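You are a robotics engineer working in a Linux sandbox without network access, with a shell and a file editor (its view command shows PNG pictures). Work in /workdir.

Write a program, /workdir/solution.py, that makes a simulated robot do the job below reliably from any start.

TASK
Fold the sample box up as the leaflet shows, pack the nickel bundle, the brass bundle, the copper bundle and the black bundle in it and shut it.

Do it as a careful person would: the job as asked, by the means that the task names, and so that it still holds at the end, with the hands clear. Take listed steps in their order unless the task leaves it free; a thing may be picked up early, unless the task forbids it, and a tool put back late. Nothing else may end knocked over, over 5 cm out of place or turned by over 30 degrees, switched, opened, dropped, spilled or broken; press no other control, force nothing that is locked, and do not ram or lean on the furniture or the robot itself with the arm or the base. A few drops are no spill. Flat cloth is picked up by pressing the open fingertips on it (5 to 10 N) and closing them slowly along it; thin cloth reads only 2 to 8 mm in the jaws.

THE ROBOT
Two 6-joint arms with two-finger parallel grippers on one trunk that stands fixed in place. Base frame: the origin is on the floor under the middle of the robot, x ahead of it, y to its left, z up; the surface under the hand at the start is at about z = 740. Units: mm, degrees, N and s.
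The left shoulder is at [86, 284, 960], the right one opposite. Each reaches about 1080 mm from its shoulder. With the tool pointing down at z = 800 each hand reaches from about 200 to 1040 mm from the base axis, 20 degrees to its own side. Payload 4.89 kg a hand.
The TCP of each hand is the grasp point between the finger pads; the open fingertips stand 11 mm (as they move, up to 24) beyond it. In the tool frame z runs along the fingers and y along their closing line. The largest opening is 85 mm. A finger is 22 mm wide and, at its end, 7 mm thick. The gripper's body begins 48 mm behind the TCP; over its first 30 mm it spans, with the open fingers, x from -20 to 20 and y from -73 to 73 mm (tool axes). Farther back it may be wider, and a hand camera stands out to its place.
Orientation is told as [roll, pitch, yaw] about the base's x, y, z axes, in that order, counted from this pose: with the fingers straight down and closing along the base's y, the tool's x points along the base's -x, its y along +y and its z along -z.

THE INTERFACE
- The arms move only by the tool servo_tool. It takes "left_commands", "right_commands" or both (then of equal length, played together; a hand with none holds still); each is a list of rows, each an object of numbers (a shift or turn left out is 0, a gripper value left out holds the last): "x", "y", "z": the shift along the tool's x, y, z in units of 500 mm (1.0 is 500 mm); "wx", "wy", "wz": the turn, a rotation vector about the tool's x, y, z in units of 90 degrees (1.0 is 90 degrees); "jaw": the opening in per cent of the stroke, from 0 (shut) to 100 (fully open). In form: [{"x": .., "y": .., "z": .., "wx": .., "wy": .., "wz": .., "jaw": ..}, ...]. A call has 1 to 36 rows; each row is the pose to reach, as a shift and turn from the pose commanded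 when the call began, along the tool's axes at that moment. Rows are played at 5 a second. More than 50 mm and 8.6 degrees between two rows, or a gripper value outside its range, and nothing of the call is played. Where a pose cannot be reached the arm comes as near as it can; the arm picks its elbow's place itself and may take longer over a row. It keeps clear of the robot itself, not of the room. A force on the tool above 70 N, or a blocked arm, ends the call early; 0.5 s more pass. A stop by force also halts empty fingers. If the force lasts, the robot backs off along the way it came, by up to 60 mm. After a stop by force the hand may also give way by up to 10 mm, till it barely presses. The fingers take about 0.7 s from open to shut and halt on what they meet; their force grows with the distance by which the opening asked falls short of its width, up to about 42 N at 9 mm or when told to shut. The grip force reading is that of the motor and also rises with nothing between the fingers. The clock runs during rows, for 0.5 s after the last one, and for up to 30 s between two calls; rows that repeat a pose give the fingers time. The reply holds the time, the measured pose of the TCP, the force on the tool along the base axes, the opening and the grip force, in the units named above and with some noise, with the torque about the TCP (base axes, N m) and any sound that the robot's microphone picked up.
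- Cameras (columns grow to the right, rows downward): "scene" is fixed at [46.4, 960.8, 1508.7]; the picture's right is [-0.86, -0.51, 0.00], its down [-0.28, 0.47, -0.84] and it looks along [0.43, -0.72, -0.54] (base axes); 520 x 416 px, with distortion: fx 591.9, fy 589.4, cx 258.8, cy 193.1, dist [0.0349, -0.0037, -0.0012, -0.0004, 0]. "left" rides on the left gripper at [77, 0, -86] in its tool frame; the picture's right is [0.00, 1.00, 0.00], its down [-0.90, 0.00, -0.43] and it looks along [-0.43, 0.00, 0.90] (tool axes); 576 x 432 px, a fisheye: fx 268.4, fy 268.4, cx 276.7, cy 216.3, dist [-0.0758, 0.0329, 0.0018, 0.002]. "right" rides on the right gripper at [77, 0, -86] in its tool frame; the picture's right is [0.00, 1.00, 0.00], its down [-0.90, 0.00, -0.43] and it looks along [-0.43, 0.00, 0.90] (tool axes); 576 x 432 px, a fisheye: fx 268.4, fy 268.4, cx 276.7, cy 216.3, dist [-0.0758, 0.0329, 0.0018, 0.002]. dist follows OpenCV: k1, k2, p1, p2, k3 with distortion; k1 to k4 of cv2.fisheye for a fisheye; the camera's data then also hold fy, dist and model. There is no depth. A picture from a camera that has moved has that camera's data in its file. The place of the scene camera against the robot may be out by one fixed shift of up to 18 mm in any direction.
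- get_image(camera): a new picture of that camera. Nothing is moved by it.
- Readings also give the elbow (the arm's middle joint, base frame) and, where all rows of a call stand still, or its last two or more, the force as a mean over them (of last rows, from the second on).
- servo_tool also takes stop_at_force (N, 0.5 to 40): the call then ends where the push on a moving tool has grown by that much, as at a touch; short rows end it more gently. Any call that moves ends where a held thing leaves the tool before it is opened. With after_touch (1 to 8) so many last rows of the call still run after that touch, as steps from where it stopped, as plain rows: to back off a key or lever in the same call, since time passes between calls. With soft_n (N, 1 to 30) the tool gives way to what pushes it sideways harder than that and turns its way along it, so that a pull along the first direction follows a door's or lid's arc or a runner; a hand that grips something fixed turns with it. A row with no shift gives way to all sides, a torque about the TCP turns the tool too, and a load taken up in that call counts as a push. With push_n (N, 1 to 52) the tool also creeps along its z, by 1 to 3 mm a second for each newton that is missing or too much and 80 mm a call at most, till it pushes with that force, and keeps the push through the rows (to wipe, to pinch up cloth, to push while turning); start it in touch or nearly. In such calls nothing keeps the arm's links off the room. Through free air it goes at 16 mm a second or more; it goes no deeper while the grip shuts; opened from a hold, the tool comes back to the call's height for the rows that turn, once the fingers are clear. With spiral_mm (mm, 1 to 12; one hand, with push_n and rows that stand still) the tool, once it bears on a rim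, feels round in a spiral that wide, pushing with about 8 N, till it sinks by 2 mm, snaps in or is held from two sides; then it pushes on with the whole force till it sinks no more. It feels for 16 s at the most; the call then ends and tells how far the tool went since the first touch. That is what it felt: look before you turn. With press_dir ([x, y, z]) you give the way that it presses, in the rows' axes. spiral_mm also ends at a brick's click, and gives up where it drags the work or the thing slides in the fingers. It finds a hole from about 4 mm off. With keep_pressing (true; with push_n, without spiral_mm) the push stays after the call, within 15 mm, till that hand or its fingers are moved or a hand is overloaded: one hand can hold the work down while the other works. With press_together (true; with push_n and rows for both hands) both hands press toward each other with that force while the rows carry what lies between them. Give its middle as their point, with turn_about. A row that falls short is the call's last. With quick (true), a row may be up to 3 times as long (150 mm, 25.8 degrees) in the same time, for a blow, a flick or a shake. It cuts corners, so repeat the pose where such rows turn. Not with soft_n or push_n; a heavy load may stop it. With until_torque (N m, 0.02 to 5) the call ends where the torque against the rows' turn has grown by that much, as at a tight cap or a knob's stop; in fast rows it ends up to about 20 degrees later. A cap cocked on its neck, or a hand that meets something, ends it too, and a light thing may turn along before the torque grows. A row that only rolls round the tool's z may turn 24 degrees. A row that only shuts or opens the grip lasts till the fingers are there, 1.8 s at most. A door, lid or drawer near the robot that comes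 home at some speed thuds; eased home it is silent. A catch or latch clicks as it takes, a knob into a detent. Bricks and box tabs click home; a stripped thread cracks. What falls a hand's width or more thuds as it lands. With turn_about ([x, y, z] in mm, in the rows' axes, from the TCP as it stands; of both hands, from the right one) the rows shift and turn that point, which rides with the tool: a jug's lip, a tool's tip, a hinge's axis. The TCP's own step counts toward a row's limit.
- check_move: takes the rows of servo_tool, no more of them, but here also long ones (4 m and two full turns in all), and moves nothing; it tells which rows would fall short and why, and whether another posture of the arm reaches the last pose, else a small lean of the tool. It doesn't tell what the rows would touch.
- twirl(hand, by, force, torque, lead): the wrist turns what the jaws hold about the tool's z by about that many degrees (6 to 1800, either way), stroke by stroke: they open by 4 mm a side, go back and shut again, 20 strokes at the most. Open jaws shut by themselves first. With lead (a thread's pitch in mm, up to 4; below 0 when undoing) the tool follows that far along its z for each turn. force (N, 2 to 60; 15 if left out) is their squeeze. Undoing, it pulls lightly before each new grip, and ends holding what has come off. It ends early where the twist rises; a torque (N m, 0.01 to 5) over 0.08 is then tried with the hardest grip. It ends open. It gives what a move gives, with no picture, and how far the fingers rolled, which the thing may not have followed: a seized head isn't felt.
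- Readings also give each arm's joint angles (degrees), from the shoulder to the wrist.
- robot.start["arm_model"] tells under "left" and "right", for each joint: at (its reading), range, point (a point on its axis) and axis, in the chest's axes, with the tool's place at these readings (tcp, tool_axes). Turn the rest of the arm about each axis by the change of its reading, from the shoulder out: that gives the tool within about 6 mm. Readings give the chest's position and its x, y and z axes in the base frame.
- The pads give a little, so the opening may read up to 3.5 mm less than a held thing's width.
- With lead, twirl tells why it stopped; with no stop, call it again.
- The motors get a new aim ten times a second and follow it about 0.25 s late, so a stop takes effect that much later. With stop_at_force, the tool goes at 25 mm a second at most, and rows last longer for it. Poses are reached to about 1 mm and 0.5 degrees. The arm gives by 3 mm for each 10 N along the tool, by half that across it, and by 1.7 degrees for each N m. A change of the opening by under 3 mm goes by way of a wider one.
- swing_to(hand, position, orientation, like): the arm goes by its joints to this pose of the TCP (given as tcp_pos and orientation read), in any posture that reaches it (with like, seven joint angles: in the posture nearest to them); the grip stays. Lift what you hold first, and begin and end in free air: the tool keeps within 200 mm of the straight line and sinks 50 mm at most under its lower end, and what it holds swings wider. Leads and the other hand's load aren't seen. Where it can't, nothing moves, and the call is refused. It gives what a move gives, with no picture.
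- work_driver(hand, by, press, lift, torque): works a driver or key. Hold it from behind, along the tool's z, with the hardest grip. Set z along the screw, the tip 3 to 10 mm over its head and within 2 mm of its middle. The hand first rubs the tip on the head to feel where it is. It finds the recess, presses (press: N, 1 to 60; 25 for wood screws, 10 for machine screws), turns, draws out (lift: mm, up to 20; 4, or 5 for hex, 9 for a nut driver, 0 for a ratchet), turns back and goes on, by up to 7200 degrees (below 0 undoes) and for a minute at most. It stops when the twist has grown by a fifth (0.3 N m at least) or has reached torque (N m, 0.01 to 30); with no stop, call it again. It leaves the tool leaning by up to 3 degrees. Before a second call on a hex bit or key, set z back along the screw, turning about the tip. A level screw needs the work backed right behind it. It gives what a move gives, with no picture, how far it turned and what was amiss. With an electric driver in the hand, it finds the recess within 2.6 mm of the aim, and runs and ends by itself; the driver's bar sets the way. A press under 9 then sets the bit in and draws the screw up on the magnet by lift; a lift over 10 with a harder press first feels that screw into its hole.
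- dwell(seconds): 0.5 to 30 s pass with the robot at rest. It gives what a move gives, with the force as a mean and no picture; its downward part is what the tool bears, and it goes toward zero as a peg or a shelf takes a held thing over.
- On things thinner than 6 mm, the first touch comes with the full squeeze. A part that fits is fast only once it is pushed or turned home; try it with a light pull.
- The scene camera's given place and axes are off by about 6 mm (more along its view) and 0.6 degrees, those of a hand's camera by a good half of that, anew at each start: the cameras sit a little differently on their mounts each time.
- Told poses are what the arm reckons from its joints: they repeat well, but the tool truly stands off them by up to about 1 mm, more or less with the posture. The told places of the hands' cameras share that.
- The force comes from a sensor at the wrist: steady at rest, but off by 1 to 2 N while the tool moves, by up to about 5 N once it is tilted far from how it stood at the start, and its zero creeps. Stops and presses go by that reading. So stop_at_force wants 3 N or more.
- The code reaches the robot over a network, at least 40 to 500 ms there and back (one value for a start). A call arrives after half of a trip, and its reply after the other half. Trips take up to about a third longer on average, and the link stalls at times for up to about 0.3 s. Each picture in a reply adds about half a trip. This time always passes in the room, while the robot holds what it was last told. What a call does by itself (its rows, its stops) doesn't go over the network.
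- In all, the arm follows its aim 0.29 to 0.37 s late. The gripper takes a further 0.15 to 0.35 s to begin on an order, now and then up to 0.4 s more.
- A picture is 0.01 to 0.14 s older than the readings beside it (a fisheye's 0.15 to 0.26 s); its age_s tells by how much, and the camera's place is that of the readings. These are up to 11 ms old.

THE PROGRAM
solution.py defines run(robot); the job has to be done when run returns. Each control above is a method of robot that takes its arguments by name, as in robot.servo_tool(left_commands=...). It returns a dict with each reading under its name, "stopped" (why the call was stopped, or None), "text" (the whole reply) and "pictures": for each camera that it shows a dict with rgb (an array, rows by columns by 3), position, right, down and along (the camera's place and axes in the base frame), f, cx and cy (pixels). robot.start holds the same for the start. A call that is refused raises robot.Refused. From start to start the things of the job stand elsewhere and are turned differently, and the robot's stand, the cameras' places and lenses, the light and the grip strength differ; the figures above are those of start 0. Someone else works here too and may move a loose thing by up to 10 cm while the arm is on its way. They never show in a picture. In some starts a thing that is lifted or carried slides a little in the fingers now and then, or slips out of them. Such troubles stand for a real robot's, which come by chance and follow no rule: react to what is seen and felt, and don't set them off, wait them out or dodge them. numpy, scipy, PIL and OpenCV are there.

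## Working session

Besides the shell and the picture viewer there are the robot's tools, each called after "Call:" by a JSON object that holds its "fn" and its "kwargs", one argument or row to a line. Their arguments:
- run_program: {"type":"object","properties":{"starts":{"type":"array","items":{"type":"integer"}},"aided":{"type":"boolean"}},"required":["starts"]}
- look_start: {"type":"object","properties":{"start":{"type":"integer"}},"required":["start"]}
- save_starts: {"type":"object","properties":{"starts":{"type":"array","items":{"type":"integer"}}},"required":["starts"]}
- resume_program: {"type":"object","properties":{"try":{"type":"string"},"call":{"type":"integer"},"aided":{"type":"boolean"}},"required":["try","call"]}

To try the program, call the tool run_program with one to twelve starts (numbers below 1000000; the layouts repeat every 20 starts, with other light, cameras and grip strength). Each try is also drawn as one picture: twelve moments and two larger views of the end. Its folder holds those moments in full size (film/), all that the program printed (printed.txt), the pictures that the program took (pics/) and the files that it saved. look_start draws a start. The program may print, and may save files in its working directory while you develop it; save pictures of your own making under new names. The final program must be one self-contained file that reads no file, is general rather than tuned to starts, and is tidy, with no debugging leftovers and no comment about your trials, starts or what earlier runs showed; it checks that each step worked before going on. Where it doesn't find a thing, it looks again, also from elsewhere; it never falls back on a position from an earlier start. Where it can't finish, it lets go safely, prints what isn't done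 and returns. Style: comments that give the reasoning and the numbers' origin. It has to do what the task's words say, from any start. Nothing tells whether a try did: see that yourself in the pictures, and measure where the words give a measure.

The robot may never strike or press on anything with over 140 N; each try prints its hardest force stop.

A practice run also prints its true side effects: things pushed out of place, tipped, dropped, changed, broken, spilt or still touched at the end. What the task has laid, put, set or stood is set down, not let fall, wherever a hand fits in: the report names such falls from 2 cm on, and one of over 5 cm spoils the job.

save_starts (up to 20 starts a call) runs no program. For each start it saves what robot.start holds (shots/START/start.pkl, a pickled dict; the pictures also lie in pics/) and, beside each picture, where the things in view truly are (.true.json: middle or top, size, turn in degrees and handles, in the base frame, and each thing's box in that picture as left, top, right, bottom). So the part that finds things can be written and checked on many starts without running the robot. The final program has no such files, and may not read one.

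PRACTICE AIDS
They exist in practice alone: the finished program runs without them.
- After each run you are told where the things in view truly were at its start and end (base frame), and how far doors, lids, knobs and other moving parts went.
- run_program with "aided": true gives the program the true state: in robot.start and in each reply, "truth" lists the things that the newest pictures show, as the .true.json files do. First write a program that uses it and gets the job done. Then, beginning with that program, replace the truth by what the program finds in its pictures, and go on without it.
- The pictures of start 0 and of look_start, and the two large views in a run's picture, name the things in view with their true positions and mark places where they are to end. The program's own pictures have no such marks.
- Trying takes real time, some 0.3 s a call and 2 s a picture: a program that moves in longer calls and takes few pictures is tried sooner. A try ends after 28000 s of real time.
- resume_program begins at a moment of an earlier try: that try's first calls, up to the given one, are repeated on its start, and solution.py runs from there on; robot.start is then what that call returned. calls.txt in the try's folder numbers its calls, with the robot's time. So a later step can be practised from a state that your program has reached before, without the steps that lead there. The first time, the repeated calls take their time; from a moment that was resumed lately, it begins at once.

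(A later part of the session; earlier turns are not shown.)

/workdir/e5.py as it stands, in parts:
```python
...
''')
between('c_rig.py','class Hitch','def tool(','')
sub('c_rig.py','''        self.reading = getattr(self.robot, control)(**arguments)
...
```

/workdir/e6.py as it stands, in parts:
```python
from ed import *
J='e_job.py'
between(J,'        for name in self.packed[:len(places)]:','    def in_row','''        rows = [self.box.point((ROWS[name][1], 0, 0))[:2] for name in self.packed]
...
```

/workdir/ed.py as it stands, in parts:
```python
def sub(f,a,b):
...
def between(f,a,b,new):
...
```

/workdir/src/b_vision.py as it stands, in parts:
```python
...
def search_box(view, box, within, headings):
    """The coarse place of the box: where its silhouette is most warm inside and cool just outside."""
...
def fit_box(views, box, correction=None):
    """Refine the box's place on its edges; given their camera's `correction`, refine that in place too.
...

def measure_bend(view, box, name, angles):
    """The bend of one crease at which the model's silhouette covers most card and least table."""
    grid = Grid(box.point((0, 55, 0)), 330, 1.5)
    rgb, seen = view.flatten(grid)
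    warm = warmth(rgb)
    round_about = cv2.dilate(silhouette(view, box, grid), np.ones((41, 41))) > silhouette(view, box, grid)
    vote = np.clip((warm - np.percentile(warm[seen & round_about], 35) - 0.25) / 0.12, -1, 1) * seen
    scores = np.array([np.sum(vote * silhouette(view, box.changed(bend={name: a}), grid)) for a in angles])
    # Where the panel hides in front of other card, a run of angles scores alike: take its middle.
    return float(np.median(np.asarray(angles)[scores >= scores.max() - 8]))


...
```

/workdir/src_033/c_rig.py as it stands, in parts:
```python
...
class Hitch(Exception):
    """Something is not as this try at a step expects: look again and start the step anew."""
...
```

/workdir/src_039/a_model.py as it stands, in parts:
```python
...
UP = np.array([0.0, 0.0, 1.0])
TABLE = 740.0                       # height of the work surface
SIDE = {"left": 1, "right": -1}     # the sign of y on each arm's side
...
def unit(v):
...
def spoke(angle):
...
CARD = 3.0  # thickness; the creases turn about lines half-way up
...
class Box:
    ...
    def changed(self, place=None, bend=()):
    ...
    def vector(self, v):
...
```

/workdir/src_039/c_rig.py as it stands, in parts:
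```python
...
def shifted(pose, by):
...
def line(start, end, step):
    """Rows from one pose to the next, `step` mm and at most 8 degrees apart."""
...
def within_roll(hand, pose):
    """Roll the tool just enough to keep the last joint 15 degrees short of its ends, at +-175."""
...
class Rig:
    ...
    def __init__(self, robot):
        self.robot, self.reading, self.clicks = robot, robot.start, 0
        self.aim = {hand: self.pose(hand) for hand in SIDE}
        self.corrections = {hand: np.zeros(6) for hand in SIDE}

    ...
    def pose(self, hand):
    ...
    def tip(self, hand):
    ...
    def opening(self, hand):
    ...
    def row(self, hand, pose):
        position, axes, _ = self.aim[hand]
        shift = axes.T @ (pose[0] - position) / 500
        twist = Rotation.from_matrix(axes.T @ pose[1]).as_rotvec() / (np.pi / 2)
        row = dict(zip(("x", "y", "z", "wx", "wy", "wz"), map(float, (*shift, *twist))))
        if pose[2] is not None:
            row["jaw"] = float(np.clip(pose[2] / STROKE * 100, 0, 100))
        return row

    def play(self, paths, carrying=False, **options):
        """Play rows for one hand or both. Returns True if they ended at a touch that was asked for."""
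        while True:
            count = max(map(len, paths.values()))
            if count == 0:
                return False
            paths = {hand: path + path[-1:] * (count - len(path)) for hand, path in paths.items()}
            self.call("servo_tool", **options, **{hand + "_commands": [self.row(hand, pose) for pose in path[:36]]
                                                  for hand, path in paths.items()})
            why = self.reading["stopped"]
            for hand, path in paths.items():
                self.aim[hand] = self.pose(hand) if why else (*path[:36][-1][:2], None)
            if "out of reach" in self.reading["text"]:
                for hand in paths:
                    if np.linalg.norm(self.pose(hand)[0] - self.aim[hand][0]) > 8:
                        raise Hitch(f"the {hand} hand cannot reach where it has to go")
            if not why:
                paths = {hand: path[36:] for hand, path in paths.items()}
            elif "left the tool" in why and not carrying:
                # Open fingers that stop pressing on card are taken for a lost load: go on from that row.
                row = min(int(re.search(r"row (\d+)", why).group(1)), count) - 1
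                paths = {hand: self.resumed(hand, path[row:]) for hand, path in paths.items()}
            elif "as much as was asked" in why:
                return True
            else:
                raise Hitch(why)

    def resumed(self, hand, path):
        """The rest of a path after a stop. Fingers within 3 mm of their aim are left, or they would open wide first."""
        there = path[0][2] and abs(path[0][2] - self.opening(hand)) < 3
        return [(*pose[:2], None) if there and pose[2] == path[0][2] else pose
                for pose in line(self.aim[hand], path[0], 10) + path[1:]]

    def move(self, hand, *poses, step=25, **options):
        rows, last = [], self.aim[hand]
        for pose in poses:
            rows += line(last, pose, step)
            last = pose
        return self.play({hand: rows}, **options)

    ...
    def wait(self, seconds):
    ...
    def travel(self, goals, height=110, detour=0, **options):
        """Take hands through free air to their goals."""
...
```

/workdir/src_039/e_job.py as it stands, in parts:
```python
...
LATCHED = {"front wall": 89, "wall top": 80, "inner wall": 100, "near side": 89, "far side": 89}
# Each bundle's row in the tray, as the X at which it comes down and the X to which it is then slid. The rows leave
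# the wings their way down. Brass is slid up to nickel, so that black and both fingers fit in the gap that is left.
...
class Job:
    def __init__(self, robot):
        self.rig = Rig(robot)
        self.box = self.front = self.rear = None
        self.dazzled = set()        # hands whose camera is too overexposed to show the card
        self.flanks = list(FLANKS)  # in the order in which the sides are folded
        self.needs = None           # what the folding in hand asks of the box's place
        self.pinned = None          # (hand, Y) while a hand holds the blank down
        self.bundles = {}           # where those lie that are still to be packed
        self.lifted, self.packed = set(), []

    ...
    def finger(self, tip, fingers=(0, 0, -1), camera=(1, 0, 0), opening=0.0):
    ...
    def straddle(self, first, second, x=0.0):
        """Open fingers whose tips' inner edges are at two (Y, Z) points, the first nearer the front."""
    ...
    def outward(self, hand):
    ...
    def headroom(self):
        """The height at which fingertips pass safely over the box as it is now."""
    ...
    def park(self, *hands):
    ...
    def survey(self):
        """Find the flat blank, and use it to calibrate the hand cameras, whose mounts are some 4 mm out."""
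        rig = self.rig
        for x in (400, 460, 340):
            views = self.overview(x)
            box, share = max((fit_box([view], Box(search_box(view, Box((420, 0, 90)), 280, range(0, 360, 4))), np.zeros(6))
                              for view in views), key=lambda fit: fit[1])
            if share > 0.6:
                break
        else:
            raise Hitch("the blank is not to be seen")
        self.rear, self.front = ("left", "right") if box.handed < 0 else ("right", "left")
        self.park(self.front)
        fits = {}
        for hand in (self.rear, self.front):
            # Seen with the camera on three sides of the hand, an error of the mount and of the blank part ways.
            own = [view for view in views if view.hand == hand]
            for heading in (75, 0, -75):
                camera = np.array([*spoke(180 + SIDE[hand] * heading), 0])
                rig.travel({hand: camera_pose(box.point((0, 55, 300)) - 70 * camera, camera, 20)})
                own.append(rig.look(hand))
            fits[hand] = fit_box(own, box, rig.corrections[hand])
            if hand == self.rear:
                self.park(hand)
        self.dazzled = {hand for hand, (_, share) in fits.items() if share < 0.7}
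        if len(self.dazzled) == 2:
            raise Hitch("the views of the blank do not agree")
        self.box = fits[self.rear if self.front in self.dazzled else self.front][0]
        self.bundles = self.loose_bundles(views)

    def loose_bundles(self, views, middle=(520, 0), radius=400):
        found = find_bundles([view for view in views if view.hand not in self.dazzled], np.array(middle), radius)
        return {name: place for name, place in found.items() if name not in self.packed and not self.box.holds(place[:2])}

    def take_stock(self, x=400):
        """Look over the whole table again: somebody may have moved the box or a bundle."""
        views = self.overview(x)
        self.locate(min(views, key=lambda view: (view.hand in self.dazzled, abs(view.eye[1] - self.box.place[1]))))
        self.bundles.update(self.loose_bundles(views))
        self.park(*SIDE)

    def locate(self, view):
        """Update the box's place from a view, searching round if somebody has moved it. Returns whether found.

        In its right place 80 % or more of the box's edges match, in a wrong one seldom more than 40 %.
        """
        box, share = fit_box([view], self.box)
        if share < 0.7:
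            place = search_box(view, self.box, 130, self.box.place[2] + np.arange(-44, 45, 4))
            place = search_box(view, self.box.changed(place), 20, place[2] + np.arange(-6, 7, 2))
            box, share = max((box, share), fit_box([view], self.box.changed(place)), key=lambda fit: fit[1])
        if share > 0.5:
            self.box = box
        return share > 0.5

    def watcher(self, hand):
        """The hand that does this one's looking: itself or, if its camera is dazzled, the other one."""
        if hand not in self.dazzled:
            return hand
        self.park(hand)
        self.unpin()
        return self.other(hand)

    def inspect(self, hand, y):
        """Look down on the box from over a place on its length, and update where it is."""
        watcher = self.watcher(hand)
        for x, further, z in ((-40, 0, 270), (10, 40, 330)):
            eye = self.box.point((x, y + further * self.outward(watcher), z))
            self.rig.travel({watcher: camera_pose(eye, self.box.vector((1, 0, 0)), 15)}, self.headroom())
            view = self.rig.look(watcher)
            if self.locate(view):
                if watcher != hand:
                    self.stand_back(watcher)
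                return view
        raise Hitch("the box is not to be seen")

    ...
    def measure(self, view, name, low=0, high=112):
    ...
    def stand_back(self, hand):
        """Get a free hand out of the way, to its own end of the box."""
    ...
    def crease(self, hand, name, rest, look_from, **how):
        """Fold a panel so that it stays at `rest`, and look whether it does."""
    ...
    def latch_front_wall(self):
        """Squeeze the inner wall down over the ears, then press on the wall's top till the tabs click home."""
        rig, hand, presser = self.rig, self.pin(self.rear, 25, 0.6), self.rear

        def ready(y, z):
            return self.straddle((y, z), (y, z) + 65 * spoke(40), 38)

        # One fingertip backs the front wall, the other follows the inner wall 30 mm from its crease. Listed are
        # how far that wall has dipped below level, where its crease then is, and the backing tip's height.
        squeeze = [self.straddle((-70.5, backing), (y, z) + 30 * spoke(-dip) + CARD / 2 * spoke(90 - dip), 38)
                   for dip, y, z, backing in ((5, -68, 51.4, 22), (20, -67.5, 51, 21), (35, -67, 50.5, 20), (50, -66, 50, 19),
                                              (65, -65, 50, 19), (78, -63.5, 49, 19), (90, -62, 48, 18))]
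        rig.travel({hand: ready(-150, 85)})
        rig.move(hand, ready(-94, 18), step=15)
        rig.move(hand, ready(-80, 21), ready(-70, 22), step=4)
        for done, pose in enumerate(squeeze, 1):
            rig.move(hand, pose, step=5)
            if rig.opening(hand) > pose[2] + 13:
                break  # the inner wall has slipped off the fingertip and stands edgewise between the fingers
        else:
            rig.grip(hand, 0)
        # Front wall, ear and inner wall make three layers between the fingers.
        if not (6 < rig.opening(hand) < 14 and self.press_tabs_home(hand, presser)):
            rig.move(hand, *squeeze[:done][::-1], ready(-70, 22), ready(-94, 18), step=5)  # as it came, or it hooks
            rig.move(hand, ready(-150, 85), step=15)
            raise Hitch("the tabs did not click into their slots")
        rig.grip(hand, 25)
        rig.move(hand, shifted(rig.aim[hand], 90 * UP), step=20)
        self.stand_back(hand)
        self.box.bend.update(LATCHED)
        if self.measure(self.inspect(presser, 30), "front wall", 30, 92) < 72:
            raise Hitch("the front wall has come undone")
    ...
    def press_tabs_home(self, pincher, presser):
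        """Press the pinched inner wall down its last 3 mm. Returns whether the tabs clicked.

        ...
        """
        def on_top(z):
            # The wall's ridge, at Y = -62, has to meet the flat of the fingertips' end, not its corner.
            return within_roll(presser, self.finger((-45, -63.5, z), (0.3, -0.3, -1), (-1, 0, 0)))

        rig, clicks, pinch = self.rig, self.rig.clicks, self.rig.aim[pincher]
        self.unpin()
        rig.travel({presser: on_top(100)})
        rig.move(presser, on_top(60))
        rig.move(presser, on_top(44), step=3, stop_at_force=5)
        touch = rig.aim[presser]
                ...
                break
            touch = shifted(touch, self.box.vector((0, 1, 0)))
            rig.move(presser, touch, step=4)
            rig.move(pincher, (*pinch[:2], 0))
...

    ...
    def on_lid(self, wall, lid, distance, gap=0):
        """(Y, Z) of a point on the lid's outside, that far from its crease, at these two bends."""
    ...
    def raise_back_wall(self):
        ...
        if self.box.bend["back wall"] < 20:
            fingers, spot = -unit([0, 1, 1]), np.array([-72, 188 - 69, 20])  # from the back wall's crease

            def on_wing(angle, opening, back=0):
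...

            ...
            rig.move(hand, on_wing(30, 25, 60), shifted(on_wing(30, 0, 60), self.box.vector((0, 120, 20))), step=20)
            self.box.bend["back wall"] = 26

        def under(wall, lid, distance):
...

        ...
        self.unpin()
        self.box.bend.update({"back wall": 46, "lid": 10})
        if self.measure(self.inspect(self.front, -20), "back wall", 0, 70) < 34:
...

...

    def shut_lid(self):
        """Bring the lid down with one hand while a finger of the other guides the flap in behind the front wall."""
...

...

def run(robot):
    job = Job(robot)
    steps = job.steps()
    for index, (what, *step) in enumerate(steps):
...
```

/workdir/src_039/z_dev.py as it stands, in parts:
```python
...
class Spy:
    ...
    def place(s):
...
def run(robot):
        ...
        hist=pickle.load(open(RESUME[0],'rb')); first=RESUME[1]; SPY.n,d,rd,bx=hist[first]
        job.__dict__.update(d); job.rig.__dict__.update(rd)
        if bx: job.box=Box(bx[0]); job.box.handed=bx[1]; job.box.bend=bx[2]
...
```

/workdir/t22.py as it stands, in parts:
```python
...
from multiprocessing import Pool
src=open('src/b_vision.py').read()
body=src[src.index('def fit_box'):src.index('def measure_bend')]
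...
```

View /workdir/pics/t.png

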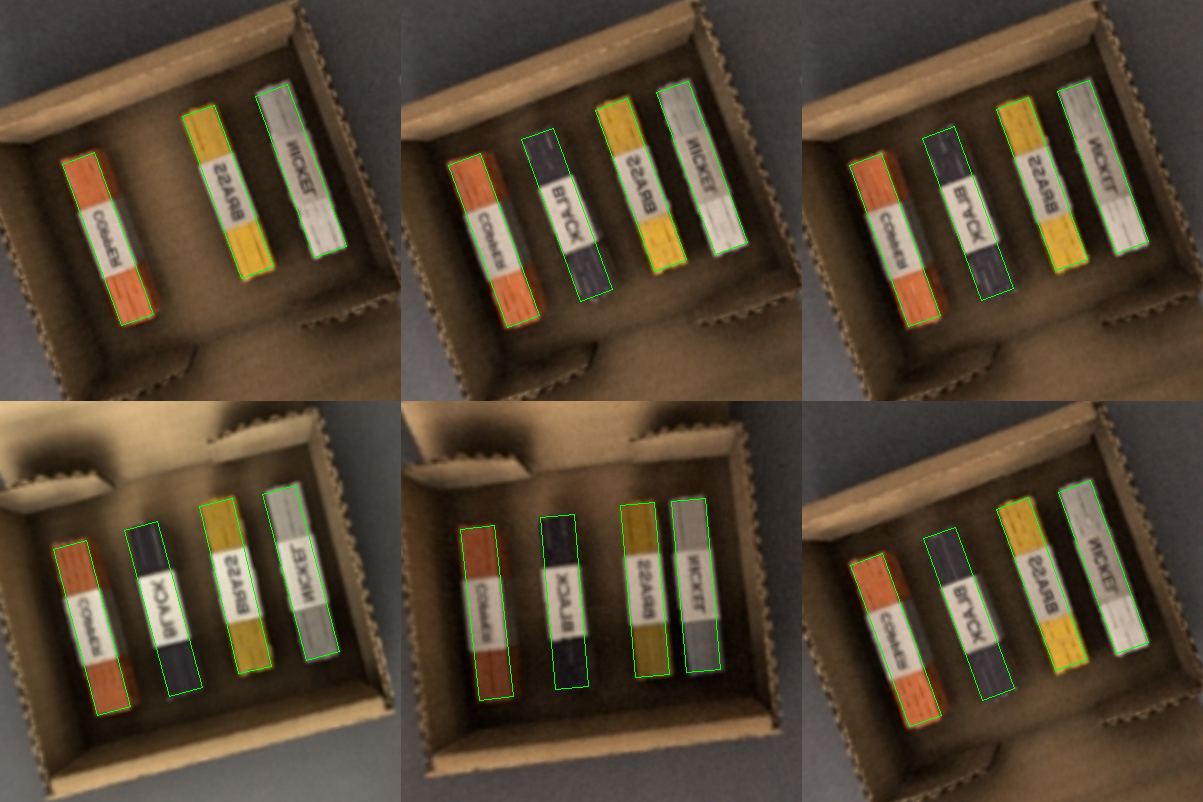

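```bash
cd /workdir && python - <<'E'
from ed import *
sub('c_rig.py','''                paths = {hand: self.resumed(hand, path[row:]) for hand, path in paths.items()}
''','''                paths = {hand: self.resumed(hand, path[row:]) for hand, path in paths.items()}
                for idle in SIDE.keys() - paths:  # the stop has also taken the push off a hand that had no rows
                    aim, self.aim[idle] = self.aim[idle], self.pose(idle)
                    if np.linalg.norm(aim[0] - self.aim[idle][0]) > 2.5:
                        paths[idle] = line(self.aim[idle], aim, 10)
''')
# ---- latch
between('e_job.py','''        # One fingertip backs the front wall''','''        for done, pose in enumerate''','''        # One fingertip backs the front wall, the other follows the inner wall 30 mm from its crease. Listed are
        # how far that wall has dipped below level, where its crease then is, and the backing tip's height,
        # which starts high so that the wall's top cannot escape outward.
        squeeze = [self.straddle((-70.5, backing), (y, z) + 30 * spoke(-dip) + CARD / 2 * spoke(90 - dip), 38)
                   for dip, y, z, backing in ((5, -68, 51.4, 31), (20, -67.5, 51, 31), (35, -67, 50.5, 28), (50, -66, 50, 25),
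                                              (65, -65, 50, 21), (78, -63.5, 49, 19), (90, -62, 48, 18))]
        rig.travel({hand: ready(-150, 85)})
        rig.move(hand, ready(-94, 18), step=15)
        rig.move(hand, ready(-80, 24), ready(-70, 31), step=4)
''')
sub('e_job.py','ready(-70, 22), ready(-94, 18), step=5)','ready(-70, 31), ready(-94, 18), step=5)')
sub('e_job.py','6 < rig.opening(hand) < 14','6 < rig.opening(hand) < 19')
between('e_job.py','''            # The wall's ridge, at Y = -62''','''        rig, clicks, pinch''','''            # The tips' lowest edge is put so that the ridge, at Y = -62, meets the middle of the rear one.
            position, axes, _ = within_roll(presser, self.finger((-55.5, -64.7, z), (0.3, -0.3, -1), (-1, 0, 0)))
            return position - 11 * axes[:, 0], axes, 0

''')
sub('e_job.py','''        rig.move(presser, on_top(60))
        rig.move(presser, on_top(44), step=3, stop_at_force=5)''','''        rig.move(presser, on_top(57))
        rig.move(presser, on_top(41), step=3, stop_at_force=5)''')
sub('e_job.py','''            touch = shifted(touch, self.box.vector((0, 1, 0)))
''','''            slipped_off = rig.pose(presser)[0][2] < touch[0][2] - 6
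            touch = shifted(touch, self.box.vector((0, -2 if slipped_off else 1, 0)))
''')
# ---- far wing held at its rest
sub('e_job.py','''            fingers, spot = -unit([0, 1, 1]), np.array([-72, 188 - 69, 20])  # from the back wall's crease
''','''            # The fingers lean with the wing, at 95 degrees, or their grip would set it square.
            fingers, spot = -unit([0.09, 1, 1]), np.array([-70.3, 188 - 69, 20])  # from the back wall's crease
''')
sub('e_job.py','''            self.box.bend["back wall"] = 26
''','''            self.box.bend.update({"back wall": 26, "far wing": 94})
''')
# ---- several shapes
sub('e_job.py','''        self.pinned = None          # (hand, Y) while a hand holds the blank down
''','''        self.pinned = None          # (hand, Y) while a hand holds the blank down
        self.shapes = [{}]          # other bends that the box may have, where a step can end in several ways
''')
between('e_job.py','''        box, share = fit_box([view], self.box)
        if share < 0.7:''','''        if share > 0.5:''','''        guesses = [self.box.changed(bend=shape) for shape in self.shapes]
        box, share = best_fit(view, guesses)
        if share < 0.7:
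            for guess in guesses:
                for within, spread, step in ((130, 44, 4), (20, 6, 2)):
                    guess.place = np.array(search_box(view, guess, within, guess.place[2] + np.arange(-spread, spread + 1, step)))
            box, share = best_fit(view, [box, *guesses])
''')
sub('b_vision.py','''def measure_bend(''','''def best_fit(view, guesses):
    return max((fit_box([view], guess) for guess in guesses), key=lambda fit: fit[1])


def measure_bend(''')
between('e_job.py','''        self.park(hand)
        self.inspect(guide, -10)
''','''

def run(robot)''','''        self.park(hand)
        self.inspect(guide, -10)

        def span(wall, lid, distance, slope=None, gap=0):
            # One fingertip is on the lid; the other, 75 mm off, trails behind it and ends 2 mm behind the back wall.
            first = self.on_lid(wall, lid, distance, gap)
            if slope:
                return self.straddle(first, first + 75 * spoke(-slope), -45)
            return self.straddle(first, (72.5, first[1] - np.sqrt(75 ** 2 - (72.5 - first[0]) ** 2)), -45)

        def on_flap(y, z):
            return self.finger((0, y - 10.8, z - 3.8), (0, 0.18, -1), (0, -1, 0))

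        ready = span(42, 8, 95, 55, gap=25)
        way = [shifted(ready, self.box.vector((0, 30, 30))), ready, span(46, 10, 95, 55), span(70, 12, 95, 55),
               span(88, 20, 95, 52), span(89, 40, 90, 45), span(89, 55, 70, 42), span(89, 65, 62), span(89, 72, 62)]
        rig.travel({guide: on_flap(-125, 70), hand: way[0]}, 150)
        self.box.bend.update(SPRUNG[0])
        self.shapes = [*SPRUNG, SHUT_LID]
        try:
            rig.move(hand, *way[1:6], step=10)
            rig.move(hand, *way[6:], step=6)
            # The guide takes the flap by its very edge and pushes it 5 mm past the inner wall's face, at Y = -60.
            rig.move(guide, on_flap(-90, 60), step=8)
            tuck = ((-86, 59.5, 72), (-82, 59, 72), (-79, 57.5, 71.5), (-76, 56, 71), (-72.5, 54, 70.5), (-69, 52.5, 70),
                    (-65.5, 51.5, 69.5), (-62, 50.5, 69), (-59, 50.5, 69), (-55.5, 50.5, 69))
            rig.play({guide: [on_flap(y, z) for y, z, _ in tuck], hand: [span(89, lid, 62) for *_, lid in tuck]})
            rig.move(hand, span(89, 73, 62), span(89, 82, 62), step=1.5)
            # The push stays on while the guide draws back, so a lid that has caught on it drops before the flap is free.
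            rig.play({guide: [on_flap(y, 50.5) for y in np.linspace(-56, -63, 8)],
                      hand: [span(89, lid, 62) for lid in np.linspace(83, 86, 8)]})
            rig.move(guide, on_flap(-80, 53), on_flap(-120, 100), step=8)
            rig.move(hand, span(89, 90, 62), span(89, 97, 62), step=2)  # past square, as the arm gives
            if rig.tip(hand)[2] < TABLE + 30:  # 23 with the lid down, 36 with its flap on top of the wall
                rig.wait(8)
        finally:
            # The hand leaves as it came, so that a lid that springs up cannot get between the fingers.
            rig.move(hand, shifted(rig.aim[hand], 20 * UP), step=4)
            rig.move(hand, *way[-3::-1], step=20)
        self.stand_back(guide)
        # Seen from behind, a lid that has risen by 5 degrees or more shows beyond the front wall.
        if self.measure(self.inspect(hand, 190), "lid", 20, 92) < 82:
            raise Hitch("the lid does not stay shut")
''')
sub('e_job.py','''# Each bundle's row''','''SHUT_LID = {"back wall": 88, "lid": 92, "flap": 88}
SPRUNG = [{"back wall": 60, "lid": 45, "flap": 62}]
# Each bundle's row''')
E
cat > src/x_badguide.py <<'E'
_f=Job.finger; _sl=Job.shut_lid; TRY=[0]
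def _shut(self):
    TRY[0]+=1; return _sl(self)
def _finger(self,tip,fingers=(0,0,-1),camera=(1,0,0),opening=0.0):
    if TRY[0]==1 and tuple(fingers)==(0,0.18,-1): tip=np.add(tip,(0,-FAULT,0))
    return _f(self,tip,fingers,camera,opening)
Job.finger=_finger; Job.shut_lid=_shut; FAULT=9
E
sed -i 's/job.__dict__.update(d); job.rig/job.__dict__.update(d); job.rig/' src/z_dev.py; ./mk -r 039/76 19 x_badguide.py
```

```text
/workdir/runs/039_start76
call 309
```

Call:
{"fn": "resume_program", "kwargs": {
  "try": "runs/039_start76",
  "call": 309,
  "aided": true
}}

```text
start 76: the program ran to its end; ended at 900 s after 62 calls; force stops 3, the hardest at 75 N; side effects: none; picture: runs/041_start76/film.png
truly, at the start (base frame, mm): sample box middle [411.0, 92.0, 741.0], turned 160.0 degrees; nickel bundle middle [607.0, 133.0, 749.0], turned 121.0 degrees; sample box inside top [410.0, 91.0, 743.0], turned 160.0 degrees; brass bundle middle [584.0, -4.0, 749.0], turned -162.0 degrees; copper bundle middle [596.0, -103.0, 749.0], turned 77.0 degrees; black bundle middle [565.0, -206.0, 749.0], turned -170.0 degrees; box leaflet middle [776.0, -54.0, 873.0], turned -91.0 degrees; sample box left lid wing middle [431.0, -106.0, 741.0], turned to 0.0 degrees (shut 90.0, open 0.0); sample box left back ear middle [471.0, -26.0, 741.0], turned to 0.0 degrees (shut 90.0, open 0.0); green tray middle [710.0, -460.0, 755.0], turned -90.0 degrees; sample box left front ear middle [535.0, 145.0, 741.0], turned to -0.0 degrees (shut 90.0, open 0.0); sample box lid flap middle [321.0, -149.0, 741.0], turned to 0.0 degrees (shut 90.0, open 0.0); sample box lid middle [350.0, -73.0, 741.0], turned to 0.0 degrees (shut 90.0, open 0.0); sample box inner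 wall middle [460.0, 224.0, 741.0], turned to 0.0 degrees (shut 90.0, open 0.0); sample box wall top middle [451.0, 201.0, 741.0], turned to -0.0 degrees (shut 90.0, open 0.0); sample box left side middle [503.0, 58.0, 741.0], turned to 0.0 degrees (shut 90.0, open 0.0)
truly, at the end (base frame, mm): sample box middle [390.0, 145.0, 741.0], turned -161.0 degrees; nickel bundle middle [440.0, 157.0, 752.0], turned 18.0 degrees; sample box inside top [390.0, 144.0, 743.0], turned -161.0 degrees; brass bundle middle [416.0, 151.0, 752.0], turned -161.0 degrees; copper bundle middle [339.0, 130.0, 752.0], turned 19.0 degrees; black bundle middle [376.0, 142.0, 752.0], turned -161.0 degrees; sample box lid flap middle [408.0, 93.0, 914.0], turned to 12.4 degrees (shut 90.0, open 0.0); sample box wall top middle [369.0, 208.0, 785.0], turned to 79.9 degrees (shut 90.0, open 0.0); sample box front wall middle [368.0, 211.0, 763.0], turned to 89.4 degrees (shut 90.0, open 0.0); sample box inner wall middle [370.0, 204.0, 764.0], turned to 99.0 degrees (shut 90.0, open 0.0); sample box lid middle [415.0, 70.0, 837.0], turned to 52.5 degrees (shut 90.0, open 0.0); sample box left lid wing middle [479.0, 109.0, 836.0], turned to 88.9 degrees (shut 90.0, open 0.0); sample box left side middle [462.0, 170.0, 763.0], turned to 91.1 degrees (shut 90.0, open 0.0); sample box right lid wing middle [344.0, 63.0, 836.0], turned to 97.2 degrees (shut 90.0, open 0.0); sample box right side middle [318.0, 121.0, 763.0], turned to 91.8 degrees (shut 90.0, open 0.0); sample box back wall middle [416.0, 67.0, 758.0], turned to 52.1 degrees (shut 90.0, open 0.0)
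truly, parts that move: sample box left lid wing turns from 90 (shut) to 0 (open) degrees: 0 at the start, 0 to 90.3 on the way, 88.9 at the end; sample box left back ear turns from 90 (shut) to 0 (open) degrees: 0 at the start, 0 to 108.7 on the way, 88.1 at the end; sample box left front ear turns from 90 (shut) to 0 (open) degrees: -0 at the start, -0 to -0 on the way, -0 at the end; sample box lid flap turns from 90 (shut) to 0 (open) degrees: 0 at the start, 0 to 75.6 on the way, 12.4 at the end; sample box lid turns from 90 (shut) to 0 (open) degrees: 0 at the start, 0 to 87.5 on the way, 52.5 at the end; sample box inner wall turns from 90 (shut) to 0 (open) degrees: 0 at the start, 0 to 99 on the way, 99 at the end; sample box wall top turns from 90 (shut) to 0 (open) degrees: -0 at the start, -0 to 80.3 on the way, 79.9 at the end; sample box left side turns from 90 (shut) to 0 (open) degrees: 0 at the start, 0 to 91.1 on the way, 91.1 at the end
```

```bash
cd /workdir && W=215 ./P 041/76 19 100 | sed 's/nickel=.*//' | grep -v -E 'park|overview'
```

```text
== step 19 call 309 shut the lid  [0s/1]
#310 710s inspect:877  F(-85.9,-10.1,143.9) F(0,1,0) | FRW=89 WT=80 IW=99 BW=45 LID=10 FLAP=53 NBE=89 FS=88 FBE=88 FW=90 box=407,93,y173 
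#311 710s inspect:878 LOOK |  
  fit 0.87 [409.5  93.5 263.3] err(-2.5,-0.8,0.3)
#312 714s shut_lid:1401  F(0.2,-144.8,65.8) F(1,2,1) R(-44.5,235.4,83.5) F(5,-4,0) j75.6 | NS=89 NW=97 
#313 720s shut_lid:1405  R(-45.7,40.9,90.1) F(3,-2,2) j75.6 | BW=91 LID=39 FBE=90 
#314 724s shut_lid:1406  R(-45.8,42.3,45.1) F(4,-2,3) j75.3 | LID=68 NBE=90 box=406,96,y174 
#315 726s shut_lid:1408  F(-0.1,-109.7,55.6) F(-0,0,1) |  
#316 728s shut_lid:1411  F(0.2,-76.2,45.6) F(1,-3,1) R(-46.1,43.0,49.6) F(5,1,7) j75.9 | BW=89 LID=64 FLAP=76 
#317 731s shut_lid:1412  R(-46.7,39.8,49.8) F(6,-3,26) j79.9 | BW=84 LID=72 FLAP=64 NBE=89 FS=89 FBE=89 
#318 734s shut_lid:1414  F(1.5,-85.9,44.1) F(3,-12,2) R(-46.5,40.2,44.9) F(6,3,26) j78.0 | BW=85 LID=76 FLAP=37 box=406,93,y175 brass=431,91,752 copper=353,99,752 black=392,95,752 
#319 735s shut_lid:1416  F(-0.1,-96.1,48.3) F(-1,-3,1) | BW=86 LID=85 FLAP=6 box=406,92,y175 
#320 738s shut_lid:1416  F(0.3,-139.3,95.5) F(0,1,0) R(-45.2,40.3,32.1) F(3,-3,2) j75.3 | BW=90 LID=84 FLAP=12 NBE=90 FBE=91 
#321 740s shut_lid:1417  R(-45.4,40.2,26.9) F(6,-1,15) j76.7 | BW=91 LID=87 FLAP=7 
#322 748s shut_lid:1419 dwell | LID=88 FLAP=5 
#323 750s shut_lid:1422  R(-45.5,40.4,39.9) F(3,-2,1) j74.8 | BW=90 LID=78 FLAP=12 FBE=90 
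#324 755s shut_lid:1423  R(-45.2,233.2,85.0) F(5,-4,1) j74.8 | BW=52 LID=52 FBE=88 box=407,93,y176 
#325 759s stand_back:941  F(-0.3,-279.6,219.4) F(1,1,0) | NBE=89 NW=95 
#326 762s inspect:877  R(-86.3,189.6,144.1) F(0,-1,1) |  
#327 762s inspect:878 LOOK |  
  fit 0.96 [407.9  87.3 265.6] err(-1.4,5.6,-0.4)
  fit 0.38 [405.8  79.  265.9] err(0.2,14.0,-0.1)
  bend lid 46.0 true 52.5
!! HITCH the lid does not stay shut
#328 764s withdraw:953  F(-12.7,-285.6,219.4) F(0,1,1) |  
#329 766s withdraw:953  R(-79.8,186.5,200.4) F(1,-1,0) |  
  fit 0.59 [407.9  94.4 266.2] err(-0.8,-1.5,0.2)
  fit 0.55 [408.2  94.4 266.2] err(-1.1,-1.5,0.2)
  fit 0.56 [407.8  94.6 266.1] err(-0.7,-1.6,0.1)
  fit 0.59 [407.9  94.4 266.2] err(-0.8,-1.5,0.2)
  fit 0.55 [408.2  94.5 266.2] err(-1.1,-1.5,0.2)
  bundles  brass err[ 1.  -1.3  4.2] black err[-0.2 -2.2  2.3] nickel err[-103.5    5.9    0.1]
#334 784s inspect:877  F(-86.4,-11.0,143.7) F(0,-0,1) |  
#335 784s inspect:878 LOOK |  
  fit 0.70 [408.5  91.5 266.5] err(-1.6,1.4,0.5)
  fit 0.68 [408.5  96.2 266.3] err(-1.3,-3.3,0.3)
#336 789s shut_lid:1401  F(0.7,-136.9,66.5) F(1,1,2) R(-44.4,234.0,85.5) F(5,-3,1) j75.6 |  
#337 795s shut_lid:1405  R(-44.8,41.7,92.6) F(5,1,9) j76.4 | BW=64 LID=64 FBE=92 box=407,103,y179 
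#338 797s shut_lid:1406  R(-47.6,44.5,77.1) F(2,-1,3) j72.4 | BW=68 LID=62 NBE=105 FS=88 FBE=109 FW=87 box=406,106,y-179 
#339 799s shut_lid:1422  R(-47.7,46.8,97.9) F(4,-3,1) j83.2 | BW=63 LID=60 NW=97 FBE=88 FW=86 
#340 804s shut_lid:1423  R(-44.1,233.2,89.6) F(5,-4,1) j75.3 | LID=52 NS=92 FS=90 FW=90 box=403,115,y-176 
!! HITCH row 9 (right hand): the force on the tool passed its limit at 75 N (the readings are from after the stop)
#341 806s withdraw:953  F(0.9,-136.9,200.4) F(0,1,-0) | BW=52 NBE=89 
#342 808s withdraw:952  R(-44.1,235.9,91.8) F(4,-4,1) j85.3 |  
#343 810s withdraw:953  R(-44.3,236.5,200.3) F(6,-3,-0) j85.3 |  
  fit 0.54 [405.1  89.4 274. ] err(-0.3,25.7,0.0)
  fit 0.39 [407.8  77.2 273.7] err(-2.3,38.0,-0.3)
  fit 0.46 [405.1  89.6 273.8] err(-0.4,25.5,-0.2)
  fit 0.81 [404.5 117.3 274.2] err(-1.6,-2.2,0.2)
  fit 0.60 [404.  116.4 274.3] err(-1.1,-1.3,0.3)
  bundles  nickel err[ 235.7 -347.5    5.4]
#348 828s inspect:877  F(-85.7,-10.0,144.0) F(-0,1,1) |  
#349 828s inspect:878 LOOK |  
  fit 0.70 [405.4 112.9 274.6] err(-2.3,2.3,0.6)
  fit 0.64 [404.4 116.  274.3] err(-1.4,-0.8,0.3)
  fit 0.70 [405.6 113.1 274.6] err(-2.5,2.1,0.6)
  fit 0.89 [405.5 115.2 274.2] err(-2.5,-0.1,0.2)
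  fit 0.64 [404.5 114.5 274.3] err(-1.4,0.6,0.3)
#350 835s shut_lid:1401  F(0.8,-135.9,66.6) F(0,1,0) R(-44.5,234.2,85.4) F(4,-4,-0) j74.8 |  
#351 841s shut_lid:1405  R(-45.3,42.4,91.6) F(4,-0,7) j75.6 | BW=64 LID=64 FBE=90 box=401,126,y-172 
#352 844s shut_lid:1406  R(-48.8,48.1,76.8) F(2,-2,-0) j81.3 | BW=67 LID=62 NBE=101 FS=89 FBE=105 FW=86 box=401,128,y-171 
#353 846s shut_lid:1422  R(-48.4,46.6,97.6) F(4,-3,0) j80.7 | BW=64 LID=61 FBE=88 
#354 850s shut_lid:1423  R(-44.3,232.7,91.4) F(5,-4,0) j75.3 | BW=52 LID=52 FS=91 FW=89 box=399,131,y-169 
!! HITCH row 9 (right hand): the force on the tool passed its limit at 74 N (the readings are from after the stop)
#355 853s withdraw:953  F(1.0,-136.1,199.9) F(0,1,-0) | NBE=89 
#356 854s withdraw:952  R(-43.8,236.6,93.3) F(5,-4,0) j85.3 |  
#357 856s withdraw:953  R(-43.5,236.3,199.8) F(5,-4,0) j85.3 |  
  fit 0.95 [399.5 132.2 281.3] err(-0.7,-1.0,0.3)
  fit 0.62 [398.9 132.1 281.3] err(-0.1,-1.1,0.3)
  bundles  black err[ 0.8 -1.4  1.3] copper err[-0.1 -1.2 -1.7]
#362 873s inspect:877  F(-86.1,-9.6,144.0) F(0,1,2) |  
#363 873s inspect:878 LOOK |  
  fit 0.70 [400.5 129.4 281.7] err(-1.1,1.9,0.7)
  fit 0.65 [398.6 133.4 281.4] err(-0.1,-2.4,0.4)
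#364 878s shut_lid:1401  F(0.8,-135.7,66.4) F(1,1,2) R(-44.9,233.3,85.3) F(4,-5,1) j74.8 |  
#365 884s shut_lid:1405  R(-45.3,40.6,89.9) F(4,0,4) j75.3 | BW=64 LID=64 FBE=90 box=394,142,y-164 
#366 887s shut_lid:1406  R(-49.8,48.1,76.1) F(0,-1,1) j85.3 | BW=67 LID=62 NBE=98 FS=90 FBE=101 FW=86 box=393,143,y-163 brass=419,148,752 STOP row 9 (right hand): the force on the tool passed its limit at 71 N (the 
#367 889s shut_lid:1422  R(-49.4,47.2,95.1) F(4,-4,1) j80.7 | BW=64 LID=61 FBE=88 
#368 893s shut_lid:1423  R(-44.2,233.9,90.4) F(4,-5,0) j74.8 | BW=52 LID=52 FS=91 FW=89 box=390,145,y-161 
!! HITCH row 9 (right hand): the force on the tool passed its limit at 71 N (the readings are from after the stop)
#369 896s withdraw:953  F(1.0,-135.6,200.0) F(0,0,-0) | NBE=89 
#370 898s withdraw:952  R(-44.3,236.8,92.6) F(4,-4,1) j85.3 |  
#371 900s withdraw:953  R(-44.1,237.1,199.8) F(4,-5,0) j84.8 |  
!! FAILED shut the lid Hitch('row 9 (right hand): the force on the tool passed its limit at 71 N (the readings are from after the stop)
== end {'FRW': 89, 'WT': 80, 'IW': 99, 'BW': 52, 'LID': 52, 'FLAP': 12, 'NS': 92, 'NBE': 89, 'NW': 97, 'FS': 91, 'FBE': 88, 'FW': 89} [('ni', array([-44.3, -19.1,  12. ])), ('br', array([-19.6, -18. ,  12. ])), ('co
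```

```bash
cd /workdir && python - <<'E'
from ed import *
# ---- jaw commands
sub('c_rig.py','''        self.corrections = {hand''','''        self.jaw = dict.fromkeys(SIDE, np.inf)  # the opening last asked for, while the fingers are still held to it
        self.corrections = {hand''')
sub('c_rig.py','''        if pose[2] is not None:
            row["jaw"]''','''        if pose[2] is not None and abs(pose[2] - self.jaw[hand]) > 0.5:
            self.jaw[hand] = pose[2]
            row["jaw"]''')
between('c_rig.py','''            for hand, path in paths.items():
                self.aim[hand] = self.pose(hand) if why''','''    def move(self''','''            for hand, path in paths.items():
                self.aim[hand] = self.pose(hand) if why else (*path[:36][-1][:2], None)
                if "out of reach" in self.reading["text"] and np.linalg.norm(self.pose(hand)[0] - self.aim[hand][0]) > 8:
                    raise Hitch(f"the {hand} hand cannot reach where it has to go")
            if not why:
                paths = {hand: path[36:] for hand, path in paths.items()}
                continue
            # A stop halts the fingers. Those within 3 mm of their aim are not asked again, or they would open wide first.
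            self.jaw.update({hand: np.inf for hand in SIDE if abs(self.jaw[hand] - self.opening(hand)) >= 3})
            if "as much as was asked" in why:
                return True
            if carrying or "left the tool" not in why:
                raise Hitch(why)
            # Open fingers that stop pressing on card are taken for a lost load: go on from that row.
            row = min(int(re.search(r"row (\\d+)", why).group(1)), count) - 1
            paths = {hand: line(self.aim[hand], path[row], 10) + path[row + 1:] for hand, path in paths.items()}
            for idle in SIDE.keys() - paths:  # that stop also takes the push off a hand that has no rows
                aim, self.aim[idle] = self.aim[idle], self.pose(idle)
                if np.linalg.norm(aim[0] - self.aim[idle][0]) > 2.5:
                    paths[idle] = line(self.aim[idle], aim, 10)

''')
# ---- several shapes
between('b_vision.py','def best_fit(','def measure_bend(','''def follow_box(view, guesses):
    """The best fit from several guesses at the box. If none fits well, it is searched for up to 130 mm round them."""
    def searched(guess):
        for within, spread, step in ((130, 44, 4), (20, 6, 2)):
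            guess = guess.changed(search_box(view, guess, within, guess.place[2] + np.arange(-spread, spread + 1, step)))
        return guess

    fits = [fit_box([view], guess) for guess in guesses]
    if max(share for _, share in fits) < 0.7:
        fits += [fit_box([view], searched(guess)) for guess in guesses]
    return max(fits, key=lambda fit: fit[1])


''')
between('e_job.py','''        guesses = [self.box.changed''','''        if share > 0.5:''','''        box, share = follow_box(view, [self.box.changed(bend=shape) for shape in self.shapes])
''')
between('e_job.py','SHUT_LID = ',"# Each bundle's row",'''# The lid as it stands for packing, as it springs back from half shut and from shut, and shut.
LID_SHAPES = [{"back wall": wall, "lid": lid, "flap": flap}
              for wall, lid, flap in ((46, 10, 53), (50, 40, 60), (52, 52, 60), (88, 92, 88))]
''')
sub('e_job.py','self.box.bend.update({"back wall": 46, "lid": 10})','self.box.bend.update(LID_SHAPES[0])')
between('e_job.py','''    def shut_lid(self):''','''

def run(robot)''','''    def span(self, wall, lid, distance=62, slope=None, gap=0):
        """One fingertip on the lid. The other trails 75 mm behind it, down a slope or else 2 mm off the back wall."""
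        first = self.on_lid(wall, lid, distance, gap)
        slope = slope or np.degrees(np.arccos((72.5 - first[0]) / 75))
        return self.straddle(first, first + 75 * spoke(-slope), -45)

    def shut_lid(self):
        """Bring the lid down with the rear hand, while the front one keeps the box from sliding and tucks the flap in."""
        rig, hand, guide = self.rig, self.rear, self.front
        self.park(hand)
        self.inspect(guide, -10)
        self.shapes = LID_SHAPES

        def at_wall(gap, z):
            return self.finger((-35, -80.5 - gap, z), (0, 0.45, -1), (0, -1, 0))

        # The wings catch on the back ears if the lid passes 55 degrees before the back wall is up. So a lid that is
        # bent from an earlier try is pushed near its crease, by a finger that drags it away from there.
        if self.box.bend["lid"] < 25:
            way = ((42, 8, 95, 55, 25), (46, 10, 95, 55), (70, 12, 95, 55), (88, 20, 95, 52), (89, 40, 90, 45), (89, 55, 70, 42))
        else:
            way = ((45, 40, 18, 28, 25), (50, 45, 14, 28, 5), (70, 50, 24, 30, 4), (89, 53, 42, 34, 2))
        behind = shifted(self.span(*way[0]), self.box.vector((0, 30, 30)))
        rig.travel({guide: at_wall(25, 60), hand: behind}, 200 if len(way) == 4 else 150)
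        rig.move(guide, at_wall(10, 16), at_wall(0, 16), step=8)
        try:
            if rig.move(hand, *(self.span(*pose) for pose in (*way, (89, 65), (89, 72))), step=5, stop_at_force=20):
                raise Hitch("the lid meets something on its way down")
            rig.move(guide, at_wall(25, 20), step=10)
            self.tuck_flap(hand, guide)
            rig.move(hand, self.span(89, 90), self.span(89, 97), step=2)  # past square, as the arm gives
            if rig.tip(hand)[2] < TABLE + 30:  # 23 with the lid down, 36 with its flap on top of the wall
                rig.wait(8)
        finally:
            # The hand leaves backward, so that a lid that springs up cannot get between the fingers.
            rig.move(hand, shifted(rig.aim[hand], self.box.vector((0, 8, 22))), step=4)
            rig.move(hand, behind, step=20)
        self.stand_back(guide)
        # Seen from behind, a lid that has risen by 5 degrees or more shows beyond the front wall.
        if self.measure(self.inspect(hand, 190), "lid", 0, 92) < 82:
            raise Hitch("the lid does not stay shut")

    def tuck_flap(self, hand, guide):
        """Take the flap by its very edge, push it 5 mm past the inner wall's face at Y = -60, and lower the lid."""
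        def on_flap(y, z):
            return self.finger((0, y - 10.8, z - 3.8), (0, 0.18, -1), (0, -1, 0))

        rig = self.rig
        rig.move(guide, on_flap(-105, 60), on_flap(-90, 60), step=8)
        # The lid gives way a little, so that the flap's edge clears the wall.
        tuck = ((-86, 59.5, 72), (-82, 59, 72), (-79, 57.5, 71.5), (-76, 56, 71), (-72.5, 54, 70.5), (-69, 52.5, 70),
                (-65.5, 51.5, 69.5), (-62, 50.5, 69), (-59, 50.5, 69), (-55.5, 50.5, 69))
        rig.play({guide: [on_flap(y, z) for y, z, _ in tuck], hand: [self.span(89, lid) for *_, lid in tuck]})
        rig.move(hand, self.span(89, 73), self.span(89, 82), step=1.5)
        # The push stays on while the finger draws back, so a lid that has caught on it drops before the flap is free.
        rig.play({guide: [on_flap(y, 50.5) for y in np.linspace(-56, -63, 8)],
                  hand: [self.span(89, lid) for lid in np.linspace(83, 86, 8)]})
        rig.move(guide, on_flap(-80, 53), on_flap(-120, 100), step=8)
''')
sub('e_job.py','''200 if len(way) == 4 else 150)''','''self.headroom())''')
E
cat > src/x_abort.py <<'E'
_tf=Job.tuck_flap; TRY=[0]
def _tuck(self,hand,guide):
    TRY[0]+=1
    if TRY[0]==1: self.rig.wait(25); raise Hitch('test')
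    return _tf(self,hand,guide)
Job.tuck_flap=_tuck
E
./mk -r 039/76 19 x_abort.py
```

```text
/workdir/runs/039_start76
call 309
```

Call:
{"fn": "resume_program", "kwargs": {
  "try": "runs/039_start76",
  "call": 309,
  "aided": true
}}

```text
start 76: the program ran to its end; ended at 848 s after 37 calls; force stops 0; side effects: none; picture: runs/042_start76/film.png
truly, at the start (base frame, mm): sample box middle [411.0, 92.0, 741.0], turned 160.0 degrees; nickel bundle middle [607.0, 133.0, 749.0], turned 121.0 degrees; sample box inside top [410.0, 91.0, 743.0], turned 160.0 degrees; brass bundle middle [584.0, -4.0, 749.0], turned -162.0 degrees; copper bundle middle [596.0, -103.0, 749.0], turned 77.0 degrees; black bundle middle [565.0, -206.0, 749.0], turned -170.0 degrees; box leaflet middle [776.0, -54.0, 873.0], turned -91.0 degrees; sample box left lid wing middle [431.0, -106.0, 741.0], turned to 0.0 degrees (shut 90.0, open 0.0); sample box left back ear middle [471.0, -26.0, 741.0], turned to 0.0 degrees (shut 90.0, open 0.0); green tray middle [710.0, -460.0, 755.0], turned -90.0 degrees; sample box left front ear middle [535.0, 145.0, 741.0], turned to -0.0 degrees (shut 90.0, open 0.0); sample box lid flap middle [321.0, -149.0, 741.0], turned to 0.0 degrees (shut 90.0, open 0.0); sample box lid middle [350.0, -73.0, 741.0], turned to 0.0 degrees (shut 90.0, open 0.0); sample box inner wall middle [460.0, 224.0, 741.0], turned to 0.0 degrees (shut 90.0, open 0.0); sample box wall top middle [451.0, 201.0, 741.0], turned to -0.0 degrees (shut 90.0, open 0.0); sample box left side middle [503.0, 58.0, 741.0], turned to 0.0 degrees (shut 90.0, open 0.0)
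truly, at the end (base frame, mm): sample box middle [407.0, 96.0, 741.0], turned 174.0 degrees; nickel bundle middle [457.0, 92.0, 752.0], turned -6.0 degrees; sample box inside top [407.0, 95.0, 743.0], turned 174.0 degrees; brass bundle middle [432.0, 93.0, 752.0], turned 174.0 degrees; copper bundle middle [354.0, 104.0, 752.0], turned -6.0 degrees; black bundle middle [393.0, 99.0, 752.0], turned 174.0 degrees; yellow cloth middle [432.0, -542.0, 756.0], its own corners [[447.0, -382.0, 741.0], [426.0, -466.0, 741.0], [335.0, -656.0, 741.0], [509.0, -548.0, 741.0]], 36% lying open; sample box wall top middle [414.0, 162.0, 785.0], turned to 79.0 degrees (shut 90.0, open 0.0); green tray middle [710.0, -460.0, 755.0], turned -90.0 degrees; sample box front wall middle [415.0, 165.0, 763.0], turned to 89.5 degrees (shut 90.0, open 0.0); sample box inner wall middle [414.0, 158.0, 764.0], turned to 100.3 degrees (shut 90.0, open 0.0)
truly, parts that move: sample box left lid wing turns from 90 (shut) to 0 (open) degrees: 0 at the start, 0 to 90.3 on the way, 90.2 at the end; sample box left back ear turns from 90 (shut) to 0 (open) degrees: 0 at the start, 0 to 92.5 on the way, 89.3 at the end; sample box left front ear turns from 90 (shut) to 0 (open) degrees: -0 at the start, -0 to -0 on the way, -0 at the end; sample box lid flap turns from 90 (shut) to 0 (open) degrees: 0 at the start, 0 to 99.5 on the way, 84.3 at the end; sample box lid turns from 90 (shut) to 0 (open) degrees: 0 at the start, 0 to 94.8 on the way, 94.8 at the end; sample box inner wall turns from 90 (shut) to 0 (open) degrees: 0 at the start, 0 to 100.3 on the way, 100.3 at the end; sample box wall top turns from 90 (shut) to 0 (open) degrees: -0 at the start, -0 to 80.3 on the way, 79 at the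 end; sample box left side turns from 90 (shut) to 0 (open) degrees: 0 at the start, 0 to 89.5 on the way, 89.5 at the end
```

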